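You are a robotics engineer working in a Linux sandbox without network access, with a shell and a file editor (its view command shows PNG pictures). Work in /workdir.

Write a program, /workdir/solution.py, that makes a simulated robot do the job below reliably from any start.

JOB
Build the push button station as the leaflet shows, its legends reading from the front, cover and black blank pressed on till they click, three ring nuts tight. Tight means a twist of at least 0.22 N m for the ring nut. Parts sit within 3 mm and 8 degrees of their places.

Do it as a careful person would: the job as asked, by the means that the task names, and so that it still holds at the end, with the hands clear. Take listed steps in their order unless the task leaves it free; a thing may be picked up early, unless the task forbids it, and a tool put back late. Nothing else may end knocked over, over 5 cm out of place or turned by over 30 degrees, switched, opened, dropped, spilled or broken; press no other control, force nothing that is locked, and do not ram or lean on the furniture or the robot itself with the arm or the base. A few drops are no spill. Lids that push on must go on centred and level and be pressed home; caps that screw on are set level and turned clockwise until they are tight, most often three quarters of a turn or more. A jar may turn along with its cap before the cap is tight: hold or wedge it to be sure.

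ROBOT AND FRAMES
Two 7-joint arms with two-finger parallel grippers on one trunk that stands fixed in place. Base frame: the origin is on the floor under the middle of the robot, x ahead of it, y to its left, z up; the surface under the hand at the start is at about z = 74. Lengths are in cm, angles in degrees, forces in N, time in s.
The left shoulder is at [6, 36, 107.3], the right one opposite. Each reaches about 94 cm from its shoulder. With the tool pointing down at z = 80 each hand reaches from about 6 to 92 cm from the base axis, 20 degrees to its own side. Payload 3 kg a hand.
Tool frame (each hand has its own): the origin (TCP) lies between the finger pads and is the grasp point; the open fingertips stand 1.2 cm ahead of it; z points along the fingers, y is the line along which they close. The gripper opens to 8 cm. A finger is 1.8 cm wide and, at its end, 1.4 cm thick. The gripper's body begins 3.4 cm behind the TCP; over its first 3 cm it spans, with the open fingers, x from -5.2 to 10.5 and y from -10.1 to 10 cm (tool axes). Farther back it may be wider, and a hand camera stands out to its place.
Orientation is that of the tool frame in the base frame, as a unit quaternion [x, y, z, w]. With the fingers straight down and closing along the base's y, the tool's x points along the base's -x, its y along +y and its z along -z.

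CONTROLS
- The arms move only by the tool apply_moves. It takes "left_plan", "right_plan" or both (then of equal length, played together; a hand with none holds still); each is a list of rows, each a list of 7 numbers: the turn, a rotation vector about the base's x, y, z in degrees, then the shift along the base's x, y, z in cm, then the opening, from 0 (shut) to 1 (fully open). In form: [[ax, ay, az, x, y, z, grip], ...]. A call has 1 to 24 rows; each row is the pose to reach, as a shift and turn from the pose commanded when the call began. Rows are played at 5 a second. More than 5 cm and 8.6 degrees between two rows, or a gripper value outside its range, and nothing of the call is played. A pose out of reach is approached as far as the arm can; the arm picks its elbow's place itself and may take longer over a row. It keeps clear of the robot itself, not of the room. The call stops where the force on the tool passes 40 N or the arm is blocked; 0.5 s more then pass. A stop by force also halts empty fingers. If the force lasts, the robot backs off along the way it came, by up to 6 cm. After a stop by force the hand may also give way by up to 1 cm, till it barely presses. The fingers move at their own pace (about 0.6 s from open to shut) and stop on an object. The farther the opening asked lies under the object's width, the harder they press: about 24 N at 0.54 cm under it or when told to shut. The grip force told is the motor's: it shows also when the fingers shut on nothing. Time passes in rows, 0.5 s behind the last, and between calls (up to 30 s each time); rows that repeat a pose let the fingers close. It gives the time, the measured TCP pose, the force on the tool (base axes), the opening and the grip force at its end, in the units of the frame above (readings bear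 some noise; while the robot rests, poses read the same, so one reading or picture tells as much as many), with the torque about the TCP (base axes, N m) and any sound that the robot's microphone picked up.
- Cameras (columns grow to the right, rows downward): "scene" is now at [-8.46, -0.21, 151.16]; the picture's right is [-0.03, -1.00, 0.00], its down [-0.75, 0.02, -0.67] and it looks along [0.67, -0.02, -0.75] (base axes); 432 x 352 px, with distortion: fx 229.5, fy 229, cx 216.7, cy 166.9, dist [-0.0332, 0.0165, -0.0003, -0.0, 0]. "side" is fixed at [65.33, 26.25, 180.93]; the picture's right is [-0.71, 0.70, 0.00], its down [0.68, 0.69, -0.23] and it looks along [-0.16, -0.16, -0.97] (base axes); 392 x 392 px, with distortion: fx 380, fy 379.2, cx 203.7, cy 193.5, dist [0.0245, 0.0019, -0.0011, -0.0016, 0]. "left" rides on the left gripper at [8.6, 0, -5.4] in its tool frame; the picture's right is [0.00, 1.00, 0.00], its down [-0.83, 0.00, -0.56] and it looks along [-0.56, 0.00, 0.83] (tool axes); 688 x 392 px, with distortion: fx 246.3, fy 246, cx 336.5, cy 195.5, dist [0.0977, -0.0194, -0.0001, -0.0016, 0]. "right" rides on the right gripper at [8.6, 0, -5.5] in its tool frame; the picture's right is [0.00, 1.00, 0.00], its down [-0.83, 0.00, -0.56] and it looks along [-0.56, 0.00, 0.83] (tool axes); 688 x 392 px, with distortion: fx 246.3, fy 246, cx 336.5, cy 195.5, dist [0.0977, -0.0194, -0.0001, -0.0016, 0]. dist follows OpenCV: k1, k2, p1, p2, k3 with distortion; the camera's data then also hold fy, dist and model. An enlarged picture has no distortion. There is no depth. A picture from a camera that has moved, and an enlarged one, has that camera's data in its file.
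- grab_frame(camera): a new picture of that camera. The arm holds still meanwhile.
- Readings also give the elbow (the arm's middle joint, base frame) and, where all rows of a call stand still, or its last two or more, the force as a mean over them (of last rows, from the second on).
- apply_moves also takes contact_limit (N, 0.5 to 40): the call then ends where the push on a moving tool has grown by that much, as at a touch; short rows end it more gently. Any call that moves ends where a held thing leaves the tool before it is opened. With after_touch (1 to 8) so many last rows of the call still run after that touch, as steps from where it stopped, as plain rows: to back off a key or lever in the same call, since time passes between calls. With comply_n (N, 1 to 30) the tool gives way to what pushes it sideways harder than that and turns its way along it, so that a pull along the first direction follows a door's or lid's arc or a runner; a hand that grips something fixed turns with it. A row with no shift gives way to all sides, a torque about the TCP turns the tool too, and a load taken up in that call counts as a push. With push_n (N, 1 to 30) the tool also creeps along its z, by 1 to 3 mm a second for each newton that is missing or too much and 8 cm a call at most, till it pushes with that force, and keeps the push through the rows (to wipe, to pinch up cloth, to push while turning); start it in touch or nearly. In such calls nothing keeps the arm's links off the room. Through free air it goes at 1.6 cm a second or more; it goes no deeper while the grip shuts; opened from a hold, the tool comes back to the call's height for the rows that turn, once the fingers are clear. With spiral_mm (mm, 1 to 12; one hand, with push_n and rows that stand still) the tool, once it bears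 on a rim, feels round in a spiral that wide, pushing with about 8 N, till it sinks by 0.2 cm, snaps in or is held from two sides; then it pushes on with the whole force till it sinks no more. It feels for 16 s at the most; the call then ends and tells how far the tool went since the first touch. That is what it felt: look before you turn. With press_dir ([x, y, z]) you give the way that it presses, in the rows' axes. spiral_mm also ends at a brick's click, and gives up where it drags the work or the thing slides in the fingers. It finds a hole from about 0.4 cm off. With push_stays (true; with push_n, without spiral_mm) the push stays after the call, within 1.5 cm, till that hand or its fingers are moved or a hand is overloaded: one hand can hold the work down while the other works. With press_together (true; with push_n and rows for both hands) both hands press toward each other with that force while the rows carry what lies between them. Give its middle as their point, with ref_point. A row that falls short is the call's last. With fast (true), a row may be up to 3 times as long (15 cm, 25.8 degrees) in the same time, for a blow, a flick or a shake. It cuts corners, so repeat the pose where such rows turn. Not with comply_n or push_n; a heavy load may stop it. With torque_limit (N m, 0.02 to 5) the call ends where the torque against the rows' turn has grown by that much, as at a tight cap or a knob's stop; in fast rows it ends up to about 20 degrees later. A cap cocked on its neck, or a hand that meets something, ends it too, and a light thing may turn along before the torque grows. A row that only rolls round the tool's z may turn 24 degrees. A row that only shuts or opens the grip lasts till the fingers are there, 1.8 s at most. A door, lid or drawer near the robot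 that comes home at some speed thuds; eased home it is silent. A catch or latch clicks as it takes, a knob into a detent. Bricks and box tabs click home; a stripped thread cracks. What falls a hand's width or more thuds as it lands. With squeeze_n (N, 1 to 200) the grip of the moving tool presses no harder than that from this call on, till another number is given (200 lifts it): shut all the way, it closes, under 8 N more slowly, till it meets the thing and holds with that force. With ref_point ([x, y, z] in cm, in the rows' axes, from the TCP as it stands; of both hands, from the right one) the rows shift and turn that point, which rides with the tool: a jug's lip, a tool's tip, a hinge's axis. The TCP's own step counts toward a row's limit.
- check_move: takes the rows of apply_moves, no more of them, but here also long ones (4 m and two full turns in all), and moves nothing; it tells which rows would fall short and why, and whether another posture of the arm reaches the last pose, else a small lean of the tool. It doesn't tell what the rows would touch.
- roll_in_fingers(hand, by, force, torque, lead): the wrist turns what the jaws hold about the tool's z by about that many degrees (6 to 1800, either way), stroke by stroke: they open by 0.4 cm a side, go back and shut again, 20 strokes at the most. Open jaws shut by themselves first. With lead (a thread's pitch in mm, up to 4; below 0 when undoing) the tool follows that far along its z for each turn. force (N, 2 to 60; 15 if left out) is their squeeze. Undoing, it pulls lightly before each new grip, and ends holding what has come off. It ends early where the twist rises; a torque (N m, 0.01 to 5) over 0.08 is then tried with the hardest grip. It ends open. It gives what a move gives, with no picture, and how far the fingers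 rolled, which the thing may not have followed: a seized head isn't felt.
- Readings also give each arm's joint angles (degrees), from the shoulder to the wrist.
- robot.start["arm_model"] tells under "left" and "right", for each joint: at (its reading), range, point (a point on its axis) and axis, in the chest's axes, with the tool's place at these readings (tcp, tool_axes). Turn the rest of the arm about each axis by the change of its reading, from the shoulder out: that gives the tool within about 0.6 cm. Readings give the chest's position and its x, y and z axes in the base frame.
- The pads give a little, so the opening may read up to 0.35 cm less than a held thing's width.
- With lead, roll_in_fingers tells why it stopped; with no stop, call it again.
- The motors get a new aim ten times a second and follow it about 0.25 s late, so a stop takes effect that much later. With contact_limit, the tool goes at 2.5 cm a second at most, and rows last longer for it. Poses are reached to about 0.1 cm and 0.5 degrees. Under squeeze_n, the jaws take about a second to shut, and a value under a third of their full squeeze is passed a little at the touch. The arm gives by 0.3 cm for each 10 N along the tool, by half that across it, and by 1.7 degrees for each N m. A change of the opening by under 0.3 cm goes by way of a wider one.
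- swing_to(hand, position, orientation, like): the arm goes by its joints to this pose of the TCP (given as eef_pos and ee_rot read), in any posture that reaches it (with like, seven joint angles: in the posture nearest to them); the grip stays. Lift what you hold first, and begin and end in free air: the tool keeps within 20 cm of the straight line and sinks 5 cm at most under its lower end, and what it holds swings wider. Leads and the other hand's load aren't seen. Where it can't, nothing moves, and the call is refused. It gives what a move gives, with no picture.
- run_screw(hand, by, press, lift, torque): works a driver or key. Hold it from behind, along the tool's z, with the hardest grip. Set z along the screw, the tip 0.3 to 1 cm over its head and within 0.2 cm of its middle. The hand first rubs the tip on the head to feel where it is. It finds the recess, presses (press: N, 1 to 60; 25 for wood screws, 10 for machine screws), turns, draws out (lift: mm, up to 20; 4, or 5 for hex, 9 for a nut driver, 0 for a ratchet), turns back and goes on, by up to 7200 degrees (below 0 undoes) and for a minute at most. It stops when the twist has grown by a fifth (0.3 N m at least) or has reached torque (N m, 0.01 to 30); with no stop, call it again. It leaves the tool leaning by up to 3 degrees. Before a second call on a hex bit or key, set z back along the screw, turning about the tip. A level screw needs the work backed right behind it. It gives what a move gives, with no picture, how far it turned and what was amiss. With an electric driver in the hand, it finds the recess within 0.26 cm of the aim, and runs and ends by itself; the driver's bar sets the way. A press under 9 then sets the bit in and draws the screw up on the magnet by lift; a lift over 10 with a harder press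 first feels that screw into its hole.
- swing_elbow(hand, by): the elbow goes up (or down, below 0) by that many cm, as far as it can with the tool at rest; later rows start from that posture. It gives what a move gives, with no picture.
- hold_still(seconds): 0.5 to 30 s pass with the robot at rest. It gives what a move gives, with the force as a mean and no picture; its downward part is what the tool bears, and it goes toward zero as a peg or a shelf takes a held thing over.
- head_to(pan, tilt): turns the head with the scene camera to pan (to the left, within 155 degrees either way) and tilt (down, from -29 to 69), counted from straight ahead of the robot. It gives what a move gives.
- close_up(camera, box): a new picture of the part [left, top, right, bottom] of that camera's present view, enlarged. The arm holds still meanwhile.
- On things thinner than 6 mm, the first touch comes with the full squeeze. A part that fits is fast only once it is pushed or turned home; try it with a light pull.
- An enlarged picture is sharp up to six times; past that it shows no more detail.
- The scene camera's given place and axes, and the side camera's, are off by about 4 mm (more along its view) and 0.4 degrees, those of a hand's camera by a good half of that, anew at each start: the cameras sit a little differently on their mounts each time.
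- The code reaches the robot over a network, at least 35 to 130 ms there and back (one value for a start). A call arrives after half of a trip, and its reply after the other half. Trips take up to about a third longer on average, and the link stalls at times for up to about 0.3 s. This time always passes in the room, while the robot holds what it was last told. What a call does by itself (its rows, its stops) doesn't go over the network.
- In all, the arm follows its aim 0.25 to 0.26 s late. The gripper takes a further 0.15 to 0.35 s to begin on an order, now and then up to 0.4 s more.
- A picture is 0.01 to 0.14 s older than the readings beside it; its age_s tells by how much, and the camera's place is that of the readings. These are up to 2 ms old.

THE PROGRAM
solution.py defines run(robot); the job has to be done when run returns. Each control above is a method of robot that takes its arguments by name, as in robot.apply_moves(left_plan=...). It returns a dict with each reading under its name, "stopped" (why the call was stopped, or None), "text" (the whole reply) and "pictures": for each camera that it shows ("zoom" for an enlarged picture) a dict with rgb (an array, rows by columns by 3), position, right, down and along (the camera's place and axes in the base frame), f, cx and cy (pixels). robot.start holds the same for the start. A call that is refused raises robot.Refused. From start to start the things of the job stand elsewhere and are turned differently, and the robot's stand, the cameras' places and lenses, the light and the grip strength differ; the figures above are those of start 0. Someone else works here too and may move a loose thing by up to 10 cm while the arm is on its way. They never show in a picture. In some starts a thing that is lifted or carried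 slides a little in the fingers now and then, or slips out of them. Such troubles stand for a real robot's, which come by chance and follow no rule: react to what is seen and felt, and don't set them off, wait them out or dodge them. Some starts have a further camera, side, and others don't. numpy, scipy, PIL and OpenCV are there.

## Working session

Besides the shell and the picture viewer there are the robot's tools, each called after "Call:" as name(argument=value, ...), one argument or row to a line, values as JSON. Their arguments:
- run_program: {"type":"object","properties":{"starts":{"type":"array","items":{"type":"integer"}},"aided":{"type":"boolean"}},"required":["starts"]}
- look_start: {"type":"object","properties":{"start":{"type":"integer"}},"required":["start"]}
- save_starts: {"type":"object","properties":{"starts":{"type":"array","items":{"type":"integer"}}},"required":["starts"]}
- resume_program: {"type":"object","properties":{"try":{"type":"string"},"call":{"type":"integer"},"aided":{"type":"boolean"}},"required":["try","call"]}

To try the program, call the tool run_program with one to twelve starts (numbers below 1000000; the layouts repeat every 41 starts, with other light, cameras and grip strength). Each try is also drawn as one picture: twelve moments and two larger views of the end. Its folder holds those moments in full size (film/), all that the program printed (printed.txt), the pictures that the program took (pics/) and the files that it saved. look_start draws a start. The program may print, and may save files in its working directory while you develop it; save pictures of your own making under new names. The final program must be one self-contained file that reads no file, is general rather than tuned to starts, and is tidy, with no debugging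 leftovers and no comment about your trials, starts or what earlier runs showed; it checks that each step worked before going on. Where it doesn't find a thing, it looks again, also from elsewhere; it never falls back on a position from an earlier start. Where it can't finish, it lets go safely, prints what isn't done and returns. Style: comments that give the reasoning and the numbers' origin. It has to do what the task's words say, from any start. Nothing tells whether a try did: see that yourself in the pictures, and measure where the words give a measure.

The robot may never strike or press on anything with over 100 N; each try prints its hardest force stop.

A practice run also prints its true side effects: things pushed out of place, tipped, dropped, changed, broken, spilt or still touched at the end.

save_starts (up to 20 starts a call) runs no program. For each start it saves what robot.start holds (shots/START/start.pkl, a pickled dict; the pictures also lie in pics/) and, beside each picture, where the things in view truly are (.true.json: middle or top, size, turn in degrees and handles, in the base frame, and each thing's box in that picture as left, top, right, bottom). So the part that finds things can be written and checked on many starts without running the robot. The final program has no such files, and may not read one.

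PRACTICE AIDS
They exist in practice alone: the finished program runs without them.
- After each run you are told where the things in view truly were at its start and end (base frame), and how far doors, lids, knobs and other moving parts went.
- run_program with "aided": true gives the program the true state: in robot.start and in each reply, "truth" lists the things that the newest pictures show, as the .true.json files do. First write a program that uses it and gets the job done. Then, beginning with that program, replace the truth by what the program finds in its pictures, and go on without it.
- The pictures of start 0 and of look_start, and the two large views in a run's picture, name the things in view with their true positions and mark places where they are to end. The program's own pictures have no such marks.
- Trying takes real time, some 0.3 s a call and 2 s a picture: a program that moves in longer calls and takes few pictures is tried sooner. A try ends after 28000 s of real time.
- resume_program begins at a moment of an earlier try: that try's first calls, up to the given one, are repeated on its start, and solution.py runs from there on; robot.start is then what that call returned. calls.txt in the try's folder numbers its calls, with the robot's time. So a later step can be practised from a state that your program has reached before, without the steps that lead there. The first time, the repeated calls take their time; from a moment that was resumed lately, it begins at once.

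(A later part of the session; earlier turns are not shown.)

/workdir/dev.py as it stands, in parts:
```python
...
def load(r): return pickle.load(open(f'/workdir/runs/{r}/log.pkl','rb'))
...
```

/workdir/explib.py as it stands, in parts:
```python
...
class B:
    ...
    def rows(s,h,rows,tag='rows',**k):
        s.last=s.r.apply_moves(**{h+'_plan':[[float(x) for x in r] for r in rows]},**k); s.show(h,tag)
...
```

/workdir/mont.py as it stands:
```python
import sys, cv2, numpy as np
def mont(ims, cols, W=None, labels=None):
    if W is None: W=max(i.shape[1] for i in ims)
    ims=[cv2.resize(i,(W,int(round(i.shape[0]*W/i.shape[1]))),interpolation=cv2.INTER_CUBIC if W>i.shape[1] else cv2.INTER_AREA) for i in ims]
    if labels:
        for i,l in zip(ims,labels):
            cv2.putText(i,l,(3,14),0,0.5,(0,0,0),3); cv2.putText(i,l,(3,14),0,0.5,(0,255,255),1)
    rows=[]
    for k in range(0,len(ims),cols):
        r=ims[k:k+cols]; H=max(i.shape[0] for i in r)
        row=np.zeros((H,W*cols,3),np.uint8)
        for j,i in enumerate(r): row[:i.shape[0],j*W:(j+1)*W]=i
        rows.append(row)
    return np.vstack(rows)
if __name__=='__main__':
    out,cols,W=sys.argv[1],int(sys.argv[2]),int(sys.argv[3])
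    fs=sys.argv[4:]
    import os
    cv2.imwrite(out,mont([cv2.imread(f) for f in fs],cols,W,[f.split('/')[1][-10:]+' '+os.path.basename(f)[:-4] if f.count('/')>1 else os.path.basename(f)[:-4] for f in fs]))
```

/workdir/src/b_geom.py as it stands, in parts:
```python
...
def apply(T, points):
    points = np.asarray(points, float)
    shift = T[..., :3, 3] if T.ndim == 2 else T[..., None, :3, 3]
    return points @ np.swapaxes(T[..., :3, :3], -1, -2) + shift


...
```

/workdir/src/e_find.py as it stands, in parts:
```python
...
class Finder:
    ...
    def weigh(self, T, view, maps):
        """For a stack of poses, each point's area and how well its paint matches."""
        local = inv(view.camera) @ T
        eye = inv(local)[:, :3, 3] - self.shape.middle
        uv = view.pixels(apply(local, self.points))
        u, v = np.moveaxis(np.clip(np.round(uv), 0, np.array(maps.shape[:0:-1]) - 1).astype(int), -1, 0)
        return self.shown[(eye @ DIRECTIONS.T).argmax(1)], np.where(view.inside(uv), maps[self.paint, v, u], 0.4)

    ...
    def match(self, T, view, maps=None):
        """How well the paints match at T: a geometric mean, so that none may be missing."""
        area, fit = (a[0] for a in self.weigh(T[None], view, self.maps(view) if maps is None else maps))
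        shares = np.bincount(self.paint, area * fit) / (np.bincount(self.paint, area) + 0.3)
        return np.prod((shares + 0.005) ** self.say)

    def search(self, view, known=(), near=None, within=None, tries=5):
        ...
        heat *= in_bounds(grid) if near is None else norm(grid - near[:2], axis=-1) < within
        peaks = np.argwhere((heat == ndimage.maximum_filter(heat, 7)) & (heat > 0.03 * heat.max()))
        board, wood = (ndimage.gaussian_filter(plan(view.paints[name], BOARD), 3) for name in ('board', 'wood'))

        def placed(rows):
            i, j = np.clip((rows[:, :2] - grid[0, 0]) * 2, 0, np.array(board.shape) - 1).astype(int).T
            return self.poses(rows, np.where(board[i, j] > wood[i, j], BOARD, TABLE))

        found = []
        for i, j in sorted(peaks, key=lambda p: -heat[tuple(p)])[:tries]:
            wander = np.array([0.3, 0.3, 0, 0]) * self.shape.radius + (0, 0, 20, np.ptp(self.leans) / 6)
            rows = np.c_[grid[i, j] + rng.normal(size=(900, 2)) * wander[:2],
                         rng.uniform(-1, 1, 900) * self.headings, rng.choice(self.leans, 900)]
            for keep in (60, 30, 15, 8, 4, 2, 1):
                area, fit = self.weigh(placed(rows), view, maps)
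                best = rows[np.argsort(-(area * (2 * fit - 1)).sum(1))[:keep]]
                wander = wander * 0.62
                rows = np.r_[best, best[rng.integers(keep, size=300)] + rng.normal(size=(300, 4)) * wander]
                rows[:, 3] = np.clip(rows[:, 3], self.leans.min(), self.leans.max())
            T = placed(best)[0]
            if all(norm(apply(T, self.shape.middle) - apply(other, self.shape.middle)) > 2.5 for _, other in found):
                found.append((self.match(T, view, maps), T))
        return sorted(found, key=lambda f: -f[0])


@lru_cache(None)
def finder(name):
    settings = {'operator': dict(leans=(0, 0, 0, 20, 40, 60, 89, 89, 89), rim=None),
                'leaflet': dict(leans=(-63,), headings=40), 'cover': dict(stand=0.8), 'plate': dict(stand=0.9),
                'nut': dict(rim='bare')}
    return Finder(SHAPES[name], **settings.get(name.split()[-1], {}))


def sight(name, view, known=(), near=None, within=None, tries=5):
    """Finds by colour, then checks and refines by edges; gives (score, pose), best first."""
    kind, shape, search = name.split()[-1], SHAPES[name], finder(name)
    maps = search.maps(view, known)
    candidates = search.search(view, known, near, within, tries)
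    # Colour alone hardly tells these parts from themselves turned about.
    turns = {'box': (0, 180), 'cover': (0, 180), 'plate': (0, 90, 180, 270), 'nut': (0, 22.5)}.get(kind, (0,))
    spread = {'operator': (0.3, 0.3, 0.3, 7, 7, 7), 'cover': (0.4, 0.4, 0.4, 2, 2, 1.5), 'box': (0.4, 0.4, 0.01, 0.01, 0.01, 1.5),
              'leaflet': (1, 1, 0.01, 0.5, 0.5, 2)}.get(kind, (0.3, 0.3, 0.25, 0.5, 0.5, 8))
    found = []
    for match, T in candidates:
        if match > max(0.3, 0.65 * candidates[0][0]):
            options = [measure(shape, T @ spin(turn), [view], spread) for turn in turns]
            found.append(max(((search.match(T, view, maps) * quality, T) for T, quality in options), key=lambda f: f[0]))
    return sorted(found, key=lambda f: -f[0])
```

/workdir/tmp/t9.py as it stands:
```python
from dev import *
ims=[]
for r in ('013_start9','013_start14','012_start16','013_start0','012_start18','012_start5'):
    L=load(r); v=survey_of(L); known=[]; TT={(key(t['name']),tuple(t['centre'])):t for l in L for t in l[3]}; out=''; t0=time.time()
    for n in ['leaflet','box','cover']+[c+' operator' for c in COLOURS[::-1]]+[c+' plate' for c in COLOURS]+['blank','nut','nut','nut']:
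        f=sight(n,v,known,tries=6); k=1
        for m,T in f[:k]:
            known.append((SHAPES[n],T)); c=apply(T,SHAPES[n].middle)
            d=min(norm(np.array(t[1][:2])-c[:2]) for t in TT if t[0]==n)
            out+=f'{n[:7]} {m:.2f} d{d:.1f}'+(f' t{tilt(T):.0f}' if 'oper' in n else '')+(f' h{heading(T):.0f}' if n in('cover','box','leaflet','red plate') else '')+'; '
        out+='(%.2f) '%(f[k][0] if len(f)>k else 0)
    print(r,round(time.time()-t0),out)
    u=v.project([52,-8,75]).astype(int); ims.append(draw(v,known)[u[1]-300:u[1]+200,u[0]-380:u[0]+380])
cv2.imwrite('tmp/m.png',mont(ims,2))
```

```bash
cd /workdir; python3 - <<'E'
s=open('src/e_find.py').read()
a=s.index("        found = []\n        for i, j in sorted(peaks"); b=s.index("@lru_cache(None)\ndef finder")
s=s[:a]+'''        wander = np.array([0.3, 0.3, 0, 0]) * self.shape.radius + (0, 0, 20, np.ptp(self.leans) / 6)

        def best_of(rows, keep):
            rows[:, 3] = np.clip(rows[:, 3], self.leans.min(), self.leans.max())
            area, fit = self.weigh(placed(rows), view, maps)
            merit = (area * (2 * fit - 1)).sum(1)
            return rows[np.argsort(-merit)[:keep]], merit.max()

        def scattered(peak, n):
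            return np.c_[grid[tuple(peak)] + rng.normal(size=(n, 2)) * wander[:2],
                         rng.uniform(-1, 1, n) * self.headings, rng.choice(self.leans, n)]

        peaks = sorted(peaks, key=lambda p: -heat[tuple(p)])[:40]
        if len(peaks) > tries:
            peaks = sorted(peaks, key=lambda p: -best_of(scattered(p, 150), 1)[1])[:tries]
        found = []
        for peak in peaks:
            best = best_of(scattered(peak, 900), 60)[0]
            for k, keep in enumerate((30, 15, 8, 4, 2, 1), 1):
                others = best[rng.integers(len(best), size=300)] + rng.normal(size=(300, 4)) * wander * 0.62 ** k
                best = best_of(np.r_[best, others], keep)[0]
            T = placed(best)[0]
            found.append((self.match(T, view, maps), T))
        return sorted(found, key=lambda f: -f[0])


'''+s[b:]
s=s.replace("""    for match, T in candidates:
        if match > max(0.3, 0.65 * candidates[0][0]):
""","""    for k, (match, T) in enumerate(candidates):
        twin = any(norm(apply(T, shape.middle) - apply(other, shape.middle)) < 0.7 for _, other in candidates[:k])
        if match > max(0.3, 0.65 * candidates[0][0]) and not twin:
""")
open('src/e_find.py','w').write(s)
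s=open('tmp/t9.py').read().replace("out+='(%.2f) '%(f[k][0] if len(f)>k else 0)","pass").replace("known.append((SHAPES[n],T));","m>.25 and known.append((SHAPES[n],T));")
open('tmp/t9.py','w').write(s)
E
./py tmp/t9.py
```

```text
013_start9 11 leaflet 0.46 d1.1 h-3; box 0.52 d0.8 h-0; cover 0.74 d0.9 h-1; red ope 0.57 d0.8 t1; green o 0.35 d0.7 t87; white o 0.61 d0.8 t1; white p 0.79 d1.1; green p 0.18 d2.5; red pla 0.62 d1.0 h-0; blank 0.71 d0.8; nut 0.60 d1.1; nut 0.57 d1.1; nut 0.55 d1.1; 
013_start14 10 leaflet 0.62 d1.2 h18; box 0.50 d0.6 h-0; cover 0.72 d0.7 h-18; red ope 0.62 d0.5 t1; green o 0.51 d0.7 t2; white o 0.55 d0.9 t2; white p 0.77 d0.6; green p 0.61 d0.6; red pla 0.63 d0.6 h0; blank 0.73 d0.7; nut 0.59 d0.5; nut 0.55 d0.5; nut 0.55 d0.6; 
012_start16 10 leaflet 0.73 d4.1 h1; box 0.54 d1.6 h0; cover 0.79 d1.0 h0; red ope 0.29 d2.4 t2; green o 0.46 d1.6 t2; white o 0.19 d23.8 t45; white p 0.77 d1.1; green p 0.61 d1.2; red pla 0.64 d1.2 h0; blank 0.72 d1.9; nut 0.58 d1.5; nut 0.57 d1.5; nut 0.53 d1.5; 
013_start0 11 leaflet 0.68 d2.4 h-17; box 0.54 d0.4 h-0; cover 0.72 d0.0 h-0; red ope 0.36 d0.2 t1; green o 0.42 d0.3 t89; white o 0.45 d0.1 t14; white p 0.76 d0.2; green p 0.61 d0.3; red pla 0.60 d0.2 h-1; blank 0.70 d0.4; nut 0.60 d0.4; nut 0.57 d0.3; nut 0.55 d0.5; 
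012_start18 12 leaflet 0.57 d5.0 h-5; box 0.50 d0.9 h-0; cover 0.56 d1.0 h16; red ope 0.57 d0.6 t3; green o 0.49 d1.2 t9; white o 0.63 d0.4 t2; white p 0.77 d0.8; green p 0.58 d0.9; red pla 0.62 d0.7 h-1; blank 0.71 d0.9; nut 0.57 d1.0; nut 0.57 d1.2; nut 0.54 d1.2; 
012_start5 12 leaflet 0.66 d3.4 h-1; box 0.57 d0.5 h-0; cover 0.06 d27.0 h-89; red ope 0.55 d0.6 t1; green o 0.37 d0.7 t2; white o 0.51 d0.5 t1; white p 0.84 d0.2; green p 0.59 d0.2; red pla 0.68 d0.3 h-0; blank 0.71 d0.6; nut 0.54 d0.5; nut 0.53 d0.5; nut 0.53 d0.4; 
```

```bash
cd /workdir; grep -h -i "spiral\|sank\|went\|heard" runs/0{08,09,10,11}*/log.txt | cut -c1-420 | tail -6; grep -l check_move exp*.py; python3 -c "
import pickle
s=pickle.load(open('shots/0/start.pkl','rb')); m=s['arm_model']['right']; print(m['range'],m['axis'][6],m['at'],m['point'][0]); print([k for k in s])
for i in range(20):
    s=pickle.load(open(f'shots/{i}/start.pkl','rb')); print(round(s['pictures']['scene']['f']),round(s['pictures']['left']['f']),s['left_ee_rot'],s['chest position'][2],end='; ')"
cat > exp11.py <<'E'
def run(robot):
    for rows in ([[0,0,0,5,0,0,1]],[[0,0,0,5,0,0,1],[0,0,0,40,0,0,1],[0,0,170,0,0,0,1]],[[0,0,80,0,0,-10,1],[0,0,160,0,0,-10,1]],[[0,0,-100,0,0,0,1],[0,0,-200,0,0,0,1]]):
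        r=robot.check_move(left_plan=rows); print({k:v for k,v in r.items()})
E
cp exp11.py solution.py
```

```text
go [ 48.36 -14.58  81.89] left t 1358.9 [49.12, -11.37, 82.96] [-0.035, 0.999, -0.039, 0.013] F [3.4, 0.3, -0.2] T [0.02, -0.02, 0.01] w 3.61 19.6 stop stopped in row 2 (left hand): the force on the tool changed by as much as w {'heard': 'pop'}
go [ 48.34 -14.52  81.87] left t 1363.4 [49.18, -11.32, 82.89] [-0.037, 0.999, -0.035, 0.012] F [5.3, 0.3, 0.9] T [0.0, -0.05, 0.02] w 3.61 20.0 stop stopped in row 2 (left hand): the force on the tool changed by as much as w {'heard': 'snap'}
go [ 48.39 -14.54  81.84] left t 1364.5 [49.08, -11.37, 82.97] [-0.037, 0.999, -0.035, 0.012] F [5.6, 1.4, 0.6] T [0.0, -0.06, 0.0] w 3.61 19.9 stop stopped in row 3 (left hand): the force on the tool changed by as much as w {'heard': 'pop'}
go [ 48.36 -14.52  81.88] left t 1368.7 [49.17, -11.33, 82.96] [-0.035, 0.999, -0.035, 0.013] F [3.8, 1.8, -0.6] T [0.06, -0.04, 0.0] w 3.61 19.9 stop None {'heard': 'snap'}
go [ 48.38 -14.57  81.87] left t 1373.0 [49.12, -11.42, 82.97] [-0.036, 0.999, -0.036, 0.015] F [2.5, -0.1, 0.5] T [0.02, 0.0, -0.01] w 3.61 20.0 stop stopped in row 3 (left hand): the force on the tool changed by as much as w {'heard': 'pop'}
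go [ 48.36 -14.58  81.87] left t 1374.6 [49.16, -11.39, 82.92] [-0.036, 0.999, -0.036, 0.015] F [3.1, 1.0, 0.1] T [0.01, -0.01, 0.01] w 3.61 20.4 stop stopped in row 1 (left hand): the force on the tool changed by as much as w {'heard': 'snap'}
[[-164.0, 164.0], [-99.0, 99.0], [-164.0, 164.0], [6.0, 174.0], [-164.0, 164.0], [-33.0, 179.0], [-209.0, 119.0]] [0.0001, 0.0001, -1.0] [14.68, 6.26, 4.83, 114.5, -0.61, 59.26, 19.79] [6.0, -36.0, 0.0]
['stopped', 'text', 't', 'left_eef_pos', 'left_ee_rot', 'left_wrist_force', 'left_ft_torque', 'left_gripper_width', 'left_finger_force', 'left_joint angles', 'left_elbow', 'right_eef_pos', 'right_ee_rot', 'right_wrist_force', 'right_ft_torque', 'right_gripper_width', 'right_finger_force', 'right_joint angles', 'right_elbow', 'chest position', 'chest axes', 'head pan, tilt', 'pictures', 'arm_model']
230 246 [0.0, 1.0, 0.0, 0.0] 107.29; 200 246 [0.0, 1.0, 0.0, 0.0] 107.29; 223 246 [0.0, 1.0, 0.0, 0.0] 107.29; 230 246 [0.0, 1.0, 0.0, 0.0] 107.3; 209 246 [0.0, 1.0, 0.0, 0.0] 107.3; 180 246 [0.0, 1.0, 0.0, 0.0] 107.31; 224 246 [0.0, 1.0, 0.0, 0.0] 107.31; 203 246 [0.0, 1.0, 0.0, 0.0] 107.31; 190 246 [0.0, 1.0, 0.0, 0.0] 107.3; 183 246 [0.0, 1.0, 0.0, 0.0] 107.3; 191 246 [0.0, 1.0, 0.0, 0.0] 107.3; 218 246 [0.0, 1.0, 0.0, 0.0] 107.32; 221 246 [0.0, 1.0, 0.0, 0.0] 107.28; 189 246 [0.0, 1.0, 0.0, 0.0] 107.3; 181 246 [0.0, 1.0, 0.0, 0.0] 107.32; 221 246 [0.0, 1.0, 0.0, 0.0] 107.29; 216 246 [0.0, 1.0, 0.0, 0.0] 107.3; 187 246 [0.0, 1.0, 0.0, 0.0] 107.3; 230 246 [0.0, 1.0, 0.0, 0.0] 107.31; 204 246 [0.0, 1.0, 0.0, 0.0] 107.29; 
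```

Call:
run_program(
  starts=[2],
  aided=true,
)

```text
start 2: the program ran to its end; ended at 0 s after 4 calls; force stops 0; side effects: none; picture: runs/014_start2/film.png
truly, at the start (base frame, cm): white button operator middle [34.0, -9.3, 78.3], turned 158.0 degrees; white legend plate middle [39.0, -33.0, 75.9], turned -90.0 degrees; green button operator middle [37.5, 14.3, 78.3], turned 52.0 degrees; green legend plate middle [39.0, -40.0, 75.9], turned -90.0 degrees; red button operator middle [54.6, 25.1, 78.3], turned -167.0 degrees; red legend plate middle [39.0, -26.0, 75.9], turned -90.0 degrees; station cover middle [59.8, -8.0, 76.5], turned -90.0 degrees; ring nut middle [50.0, -27.5, 75.4], turned -90.0 degrees; ring nut middle [55.0, -33.7, 75.4], turned -90.0 degrees; ring nut middle [48.7, -41.1, 75.4], turned -166.0 degrees; black hole blank middle [58.7, 12.4, 75.7], turned -7.0 degrees; station box middle [48.0, -7.0, 76.8], turned -90.0 degrees; green kit board middle [49.0, -8.0, 75.0], turned -90.0 degrees; leaflet middle [85.4, -11.4, 87.3], turned -84.0 degrees; blue work shirt middle [61.7, -57.7, 78.4]
truly, at the end (base frame, cm): white button operator middle [34.0, -9.3, 78.3], turned 158.0 degrees; white legend plate middle [39.0, -33.0, 75.9], turned -90.0 degrees; green button operator middle [37.5, 14.3, 78.3], turned 52.0 degrees; green legend plate middle [39.0, -40.0, 75.9], turned -90.0 degrees; red button operator middle [54.6, 25.1, 78.3], turned -167.0 degrees; red legend plate middle [39.0, -26.0, 75.9], turned -90.0 degrees; station cover middle [59.8, -8.0, 76.5], turned -90.0 degrees; ring nut middle [50.0, -27.5, 75.4], turned -90.0 degrees; ring nut middle [55.0, -33.7, 75.4], turned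 -90.0 degrees; ring nut middle [48.7, -41.1, 75.4], turned -166.0 degrees; black hole blank middle [58.7, 12.4, 75.7], turned -7.0 degrees; station box middle [48.0, -7.0, 76.8], turned -90.0 degrees; green kit board middle [49.0, -8.0, 75.0], turned -90.0 degrees; leaflet middle [85.4, -11.4, 87.3], turned -84.0 degrees; blue work shirt middle [61.7, -57.7, 78.4]
tre': [85.4, -11.4, 87.3], 'size': [42.0, 19.3, 26.5], 'yaw': -84.0, 'tilt': 0, 'foot_top_z': [74.0, 100.5]}, {'name': 'blue work shirt', 'centre': [61.7, -57.7, 78.4], 'corners': [[52.7, -50.6, 74.3], [55.3, -72.5, 74.7], [70.2, -67.8, 74.2], [68.0, -50.1, 80.1]], 'top_z': 88.4}], 'pictures': {}}
{'stopped': None, 'text': 'every row is in reach', 'every row is in reach': '', 'truth': [{'name': 'white button operator', 'centre': [34.0, -9.3, 78.3], 'size': [3.8, 3.8, 6.8], 'yaw': 158.0, 'tilt': 0, 'foot_top_z': [74.9, 81.7]}, {'name': 'white legend plate', 'centre': [39.0, -33.0, 75.9], 'size': [4.4, 5.1, 0.3], 'yaw': -90.0, 'tilt': 0, 'foot_top_z': [75.8, 76.1]}, {'name': 'green button operator', 'centre': [37.5, 14.3, 78.3], 'size': [3.8, 3.8, 6.8], 'yaw': 52.0, 'tilt': 0, 'foot_top_z': [74.9, 81.7]}, {'name': 'green legend plate', 'centre': [39.0, -40.0, 75.9], 'size': [4.4, 5.1, 0.3], 'yaw': -90.0, 'tilt': 0, 'foot_top_z': [75.8, 76.1]}, {'name': 'red button operator', 'centre': [54.6, 25.1, 78.3], 'size': [3.8, 3.8, 6.8], 'yaw': -167.0, 'tilt': 0, 'foot_top_z': [74.9, 81.7]}, {'name': 'red legend plate', 'centre': [39.0, -26.0, 75.9], 'size': [4.4, 5.1, 0.3], 'yaw': -90.0, 'tilt': 0, 'foot_top_z': [75.8, 76.1]}, {'name': 'station cover', 'centre': [59.8, -8.0, 76.5], 'size': [27.0, 5.6, 1.6], 'yaw': -90.0, 'tilt': 0, 'foot_top_z': [75.7, 77.3]}, {'name': 'ring nut', 'centre': [50.0, -27.5, 75.4], 'size':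 [3.8, 3.8, 1.0], 'yaw': -90.0, 'tilt': 0, 'foot_top_z': [74.9, 75.9]}, {'name': 'ring nut', 'centre': [55.0, -33.7, 75.4], 'size': [3.8, 3.8, 1.0], 'yaw': -90.0, 'tilt': 0, 'foot_top_z': [74.9, 75.9]}, {'name': 'ring nut', 'centre': [48.7, -41.1, 75.4], 'size': [3.8, 3.8, 1.0], 'yaw': -166.0, 'tilt': 0, 'foot_top_z': [74.9, 75.9]}, {'name': 'black hole blank', 'centre': [58.7, 12.4, 75.7], 'size': [3.8, 3.8, 1.7], 'yaw': -7.0, 'tilt': 0, 'foot_top_z': [74.9, 76.6]}, {'name': 'station box', 'centre': [48.0, -7.0, 76.8], 'size': [29.0, 7.0, 3.8], 'yaw': -90.0, 'tilt': 0, 'foot_top_z': [74.9, 78.7]}, {'name': 'green kit board', 'centre': [49.0, -8.0, 75.0], 'size': [72.0, 32.0, 2.1], 'yaw': -90.0, 'tilt': 0, 'foot_top_z': [74.0, 76.1]}, {'name': 'leaflet', 'centre': [85.4, -11.4, 87.3], 'size': [42.0, 19.3, 26.5], 'yaw': -84.0, 'tilt': 0, 'foot_top_z': [74.0, 100.5]}, {'name': 'blue work shirt', 'centre': [61.7, -57.7, 78.4], 'corners': [[52.7, -50.6, 74.3], [55.3, -72.5, 74.7], [70.2, -67.8, 74.2], [68.0, -50.1, 80.1]], 'top_z': 88.4}], 'pictures': {}}
```

```bash
cd /workdir; ls; wc -l src/*.py dev.py; cat src/a_head.py src/b_geom.py
```

```text
dev.py
exp1.py
exp10.py
exp11.py
exp2.py
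exp3.py
exp4.py
exp5.py
exp6.py
exp7.py
exp8.py
exp9.py
explib.py
mont.py
pics
py
runs
shots
solution.py
src
start0
tmp
tr.py
tune.py
vis.py
   14 src/a_head.py
  172 src/b_geom.py
   56 src/c_parts.py
  223 src/d_vision.py
  151 src/e_find.py
   32 dev.py
  648 total
"""Builds the push button station: operators, cover, legend plates, ring nuts, blank.

Every part is described as a few prisms. The same description serves to find
the part by its colours, to measure its pose by its edges (on the bench and in
the fingers) and to keep the hand clear of it. Lengths are in cm, angles in
degrees, forces in N; a pose is a 4 x 4 matrix.
"""
from functools import cached_property, lru_cache

import cv2
import numpy as np
from scipy import ndimage
from scipy.spatial.transform import Rotation


# ---------------------------------------------------------------- poses

def pose(place=(0, 0, 0), turn=(0, 0, 0)):
    """Pose from a place and a rotation vector; both may be stacks."""
    place, turn = np.asarray(place, float), np.asarray(turn, float)
    T = np.tile(np.eye(4), np.broadcast_shapes(place.shape, turn.shape)[:-1] + (1, 1))
    T[..., :3, :3] = Rotation.from_rotvec(turn, degrees=True).as_matrix()
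    T[..., :3, 3] = place
    return T


def spin(angle):
    return pose(turn=np.multiply.outer(angle, (0, 0, 1)))


def at(T, place):
    """The same orientation at another place."""
    T = T.copy()
    T[..., :3, 3] = place
    return T


def raised(T, by):
    return pose((0, 0, by)) @ T


def nudged(T, x):
    """T shifted by x[:3] and turned about its own origin by x[3:6], in the outer axes."""
    x = np.asarray(x, float)
    return at(pose(turn=x[..., 3:6]) @ T, T[..., :3, 3] + x[..., :3])


def apply(T, points):
    points = np.asarray(points, float)
    shift = T[..., :3, 3] if T.ndim == 2 else T[..., None, :3, 3]
    return points @ np.swapaxes(T[..., :3, :3], -1, -2) + shift


def turn_between(A, B):
    return Rotation.from_matrix(B[:3, :3] @ A[:3, :3].T).as_rotvec(degrees=True)


def gap(A, B):
    """Distance and angle between two poses."""
    return norm(A[:3, 3] - B[:3, 3]), norm(turn_between(A, B))


def tilt(T):
    """Angle between a part's z and the vertical."""
    return np.degrees(np.arccos(np.clip(T[..., 2, 2], -1, 1)))


def heading(T):
    return np.degrees(np.arctan2(T[1, 0], T[0, 0]))


def unit(v):
    return v / np.maximum(norm(v, axis=-1, keepdims=True), 1e-9)


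norm, inv = np.linalg.norm, np.linalg.inv
DOWN = pose(turn=(0, 180, 0))       # fingers down, closing along y, camera on the robot's side


# ---------------------------------------------------------------- shapes

def polygon(across, sides=32):
    """Regular outline, `across` wide over its flats; 32 sides stand for a circle."""
    angle = (np.arange(sides) + 0.5) * 2 * np.pi / sides
    return np.c_[np.cos(angle), np.sin(angle)] * across / 2 / np.cos(np.pi / sides)


def rectangle(deep, wide, radius=0.0):
    corners = np.array([(1, 1), (-1, 1), (-1, -1), (1, -1)]) * (deep / 2 - radius, wide / 2 - radius)
    if not radius:
        return corners
    angle = np.radians(90 * np.arange(4)[:, None] + np.linspace(0, 90, 4))
    return (corners[:, None] + radius * np.stack([np.cos(angle), np.sin(angle)], -1)).reshape(-1, 2)


class Prism:
    """A convex outline (anticlockwise) drawn up from z0 to z1, less the prisms in `cuts`."""

    def __init__(self, outline, z0, z1, paint=None, cuts=(), rims=(True, True)):
        self.outline, self.z0, self.z1 = outline, z0, z1
        self.paint, self.cuts, self.rims = paint, cuts, rims
        self.sides = np.roll(outline, -1, 0) - outline
        self.outward = np.c_[unit(self.sides)[:, ::-1] * (1, -1), np.zeros(len(outline))]
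        self.normals = np.r_[self.outward, [(0, 0, 1), (0, 0, -1)]]
        self.offsets = np.r_[(self.outward[:, :2] * outline).sum(1), z1, -z0]

    def distance(self, points):
        """Signed distance, a little too short off the corners."""
        d = (points @ self.normals.T - self.offsets).max(-1)
        for cut in self.cuts:
            d = np.maximum(d, -cut.distance(points) + 1e-3)
        return d

    def span(self, origins, rays):
        rate = rays @ self.normals.T + 1e-12
        t = (self.offsets - origins @ self.normals.T) / rate
        return np.where(rate < 0, t, 0).max(1), np.where(rate > 0, t, 1e9).min(1)

    def blocks(self, origins, rays):
        enter, leave = self.span(origins, rays)
        blocked = (leave - enter > 0.02) & (leave > 0.06)
        for cut in self.cuts:
            first, last = cut.span(origins, rays)
            blocked &= ~((first < enter + 0.03) & (last > leave - 0.03))
        return blocked

    def around(self, step):
        """Points along the outline, and the side that each lies on."""
        counts = np.maximum(1, np.round(norm(self.sides, axis=1) / step)).astype(int)
        side = np.repeat(np.arange(len(counts)), counts)
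        share = np.concatenate([(np.arange(n) + 0.5) / n for n in counts])
        return self.outline[side] + share[:, None] * self.sides[side], side, counts

    def edges(self, step):
        """Rows of point, direction and, for a smooth side, the normals that meet there."""
        rows = []
        xy, side, _ = self.around(step)
        for z, seen in zip((self.z0, self.z1), self.rims):
            if seen:
                rows.append(np.c_[xy, np.full(len(xy), z), unit(self.sides)[side], np.zeros((len(xy), 7))])
        before = np.roll(self.outward, 1, 0)
        smooth = ((before * self.outward).sum(1) > 0.8)[:, None]
        for z in np.arange(self.z0 + step / 2, self.z1 - step / 4, step) if all(self.rims) else ():
            rows.append(np.c_[self.outline, np.tile((z, 0, 0, 1), (len(before), 1)),
                              before * smooth, self.outward * smooth])
        return np.concatenate([np.zeros((0, 12))] + rows + [cut.edges(step) for cut in self.cuts])

    def skin(self, step):
        """Rows of point, normal and area that cover the surface."""
        xy, side, counts = self.around(step)
        levels = max(1, round((self.z1 - self.z0) / step))
        height = (self.z1 - self.z0) / levels
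        area = (norm(self.sides, axis=1) / counts)[side] * height
        every = max(1, int(step * height / area.mean()))
        rows = [np.c_[xy, np.full(len(xy), self.z0 + (k + 0.5) * height), self.outward[side], area * every][::every]
                for k in range(levels)]
        low, size = self.outline.min(0), np.ptp(self.outline, axis=0)
        n = np.maximum(1, np.round(size / step * (1.5 if self.cuts else 1))).astype(int)
        grid = low + (np.indices(n).reshape(2, -1).T + 0.5) * size / n
        for z, up in ((self.z1, 1), (self.z0, -1)):
            face = np.c_[grid, np.tile((z, 0, 0, up, np.prod(size / n)), (len(grid), 1))]
            rows.append(face[self.distance(face[:, :3] - (0, 0, 0.01 * up)) < 0])
        return np.concatenate(rows)


class Shape:
    """A part made of prisms. Its origin is the middle of its foot, x points to the back."""

    def __init__(self, prisms, edge_step=0.25, skin_step=0.7):
        self.prisms = prisms
        self.edges = np.concatenate([p.edges(edge_step) for p in prisms])
        skins = [p.skin(skin_step) for p in prisms]
        self.skin = np.concatenate(skins)
        self.paint = np.repeat([p.paint for p in prisms], [len(s) for s in skins])
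        self.corners = np.concatenate([np.c_[p.outline, np.full(len(p.outline), z)]
                                       for p in prisms for z in (p.z0, p.z1)])
        self.points = np.r_[self.skin[:, :3], self.corners[::max(1, len(self.corners) // 80)]]
        self.middle = (self.corners.min(0) + self.corners.max(0)) / 2
        self.radius = norm(self.corners - self.middle, axis=1).max()

    def distance(self, points):
        return np.min([p.distance(points) for p in self.prisms], axis=0)

    def hides(self, points, rays):
        return np.any([p.blocks(points, rays) for p in self.prisms], axis=0)
```

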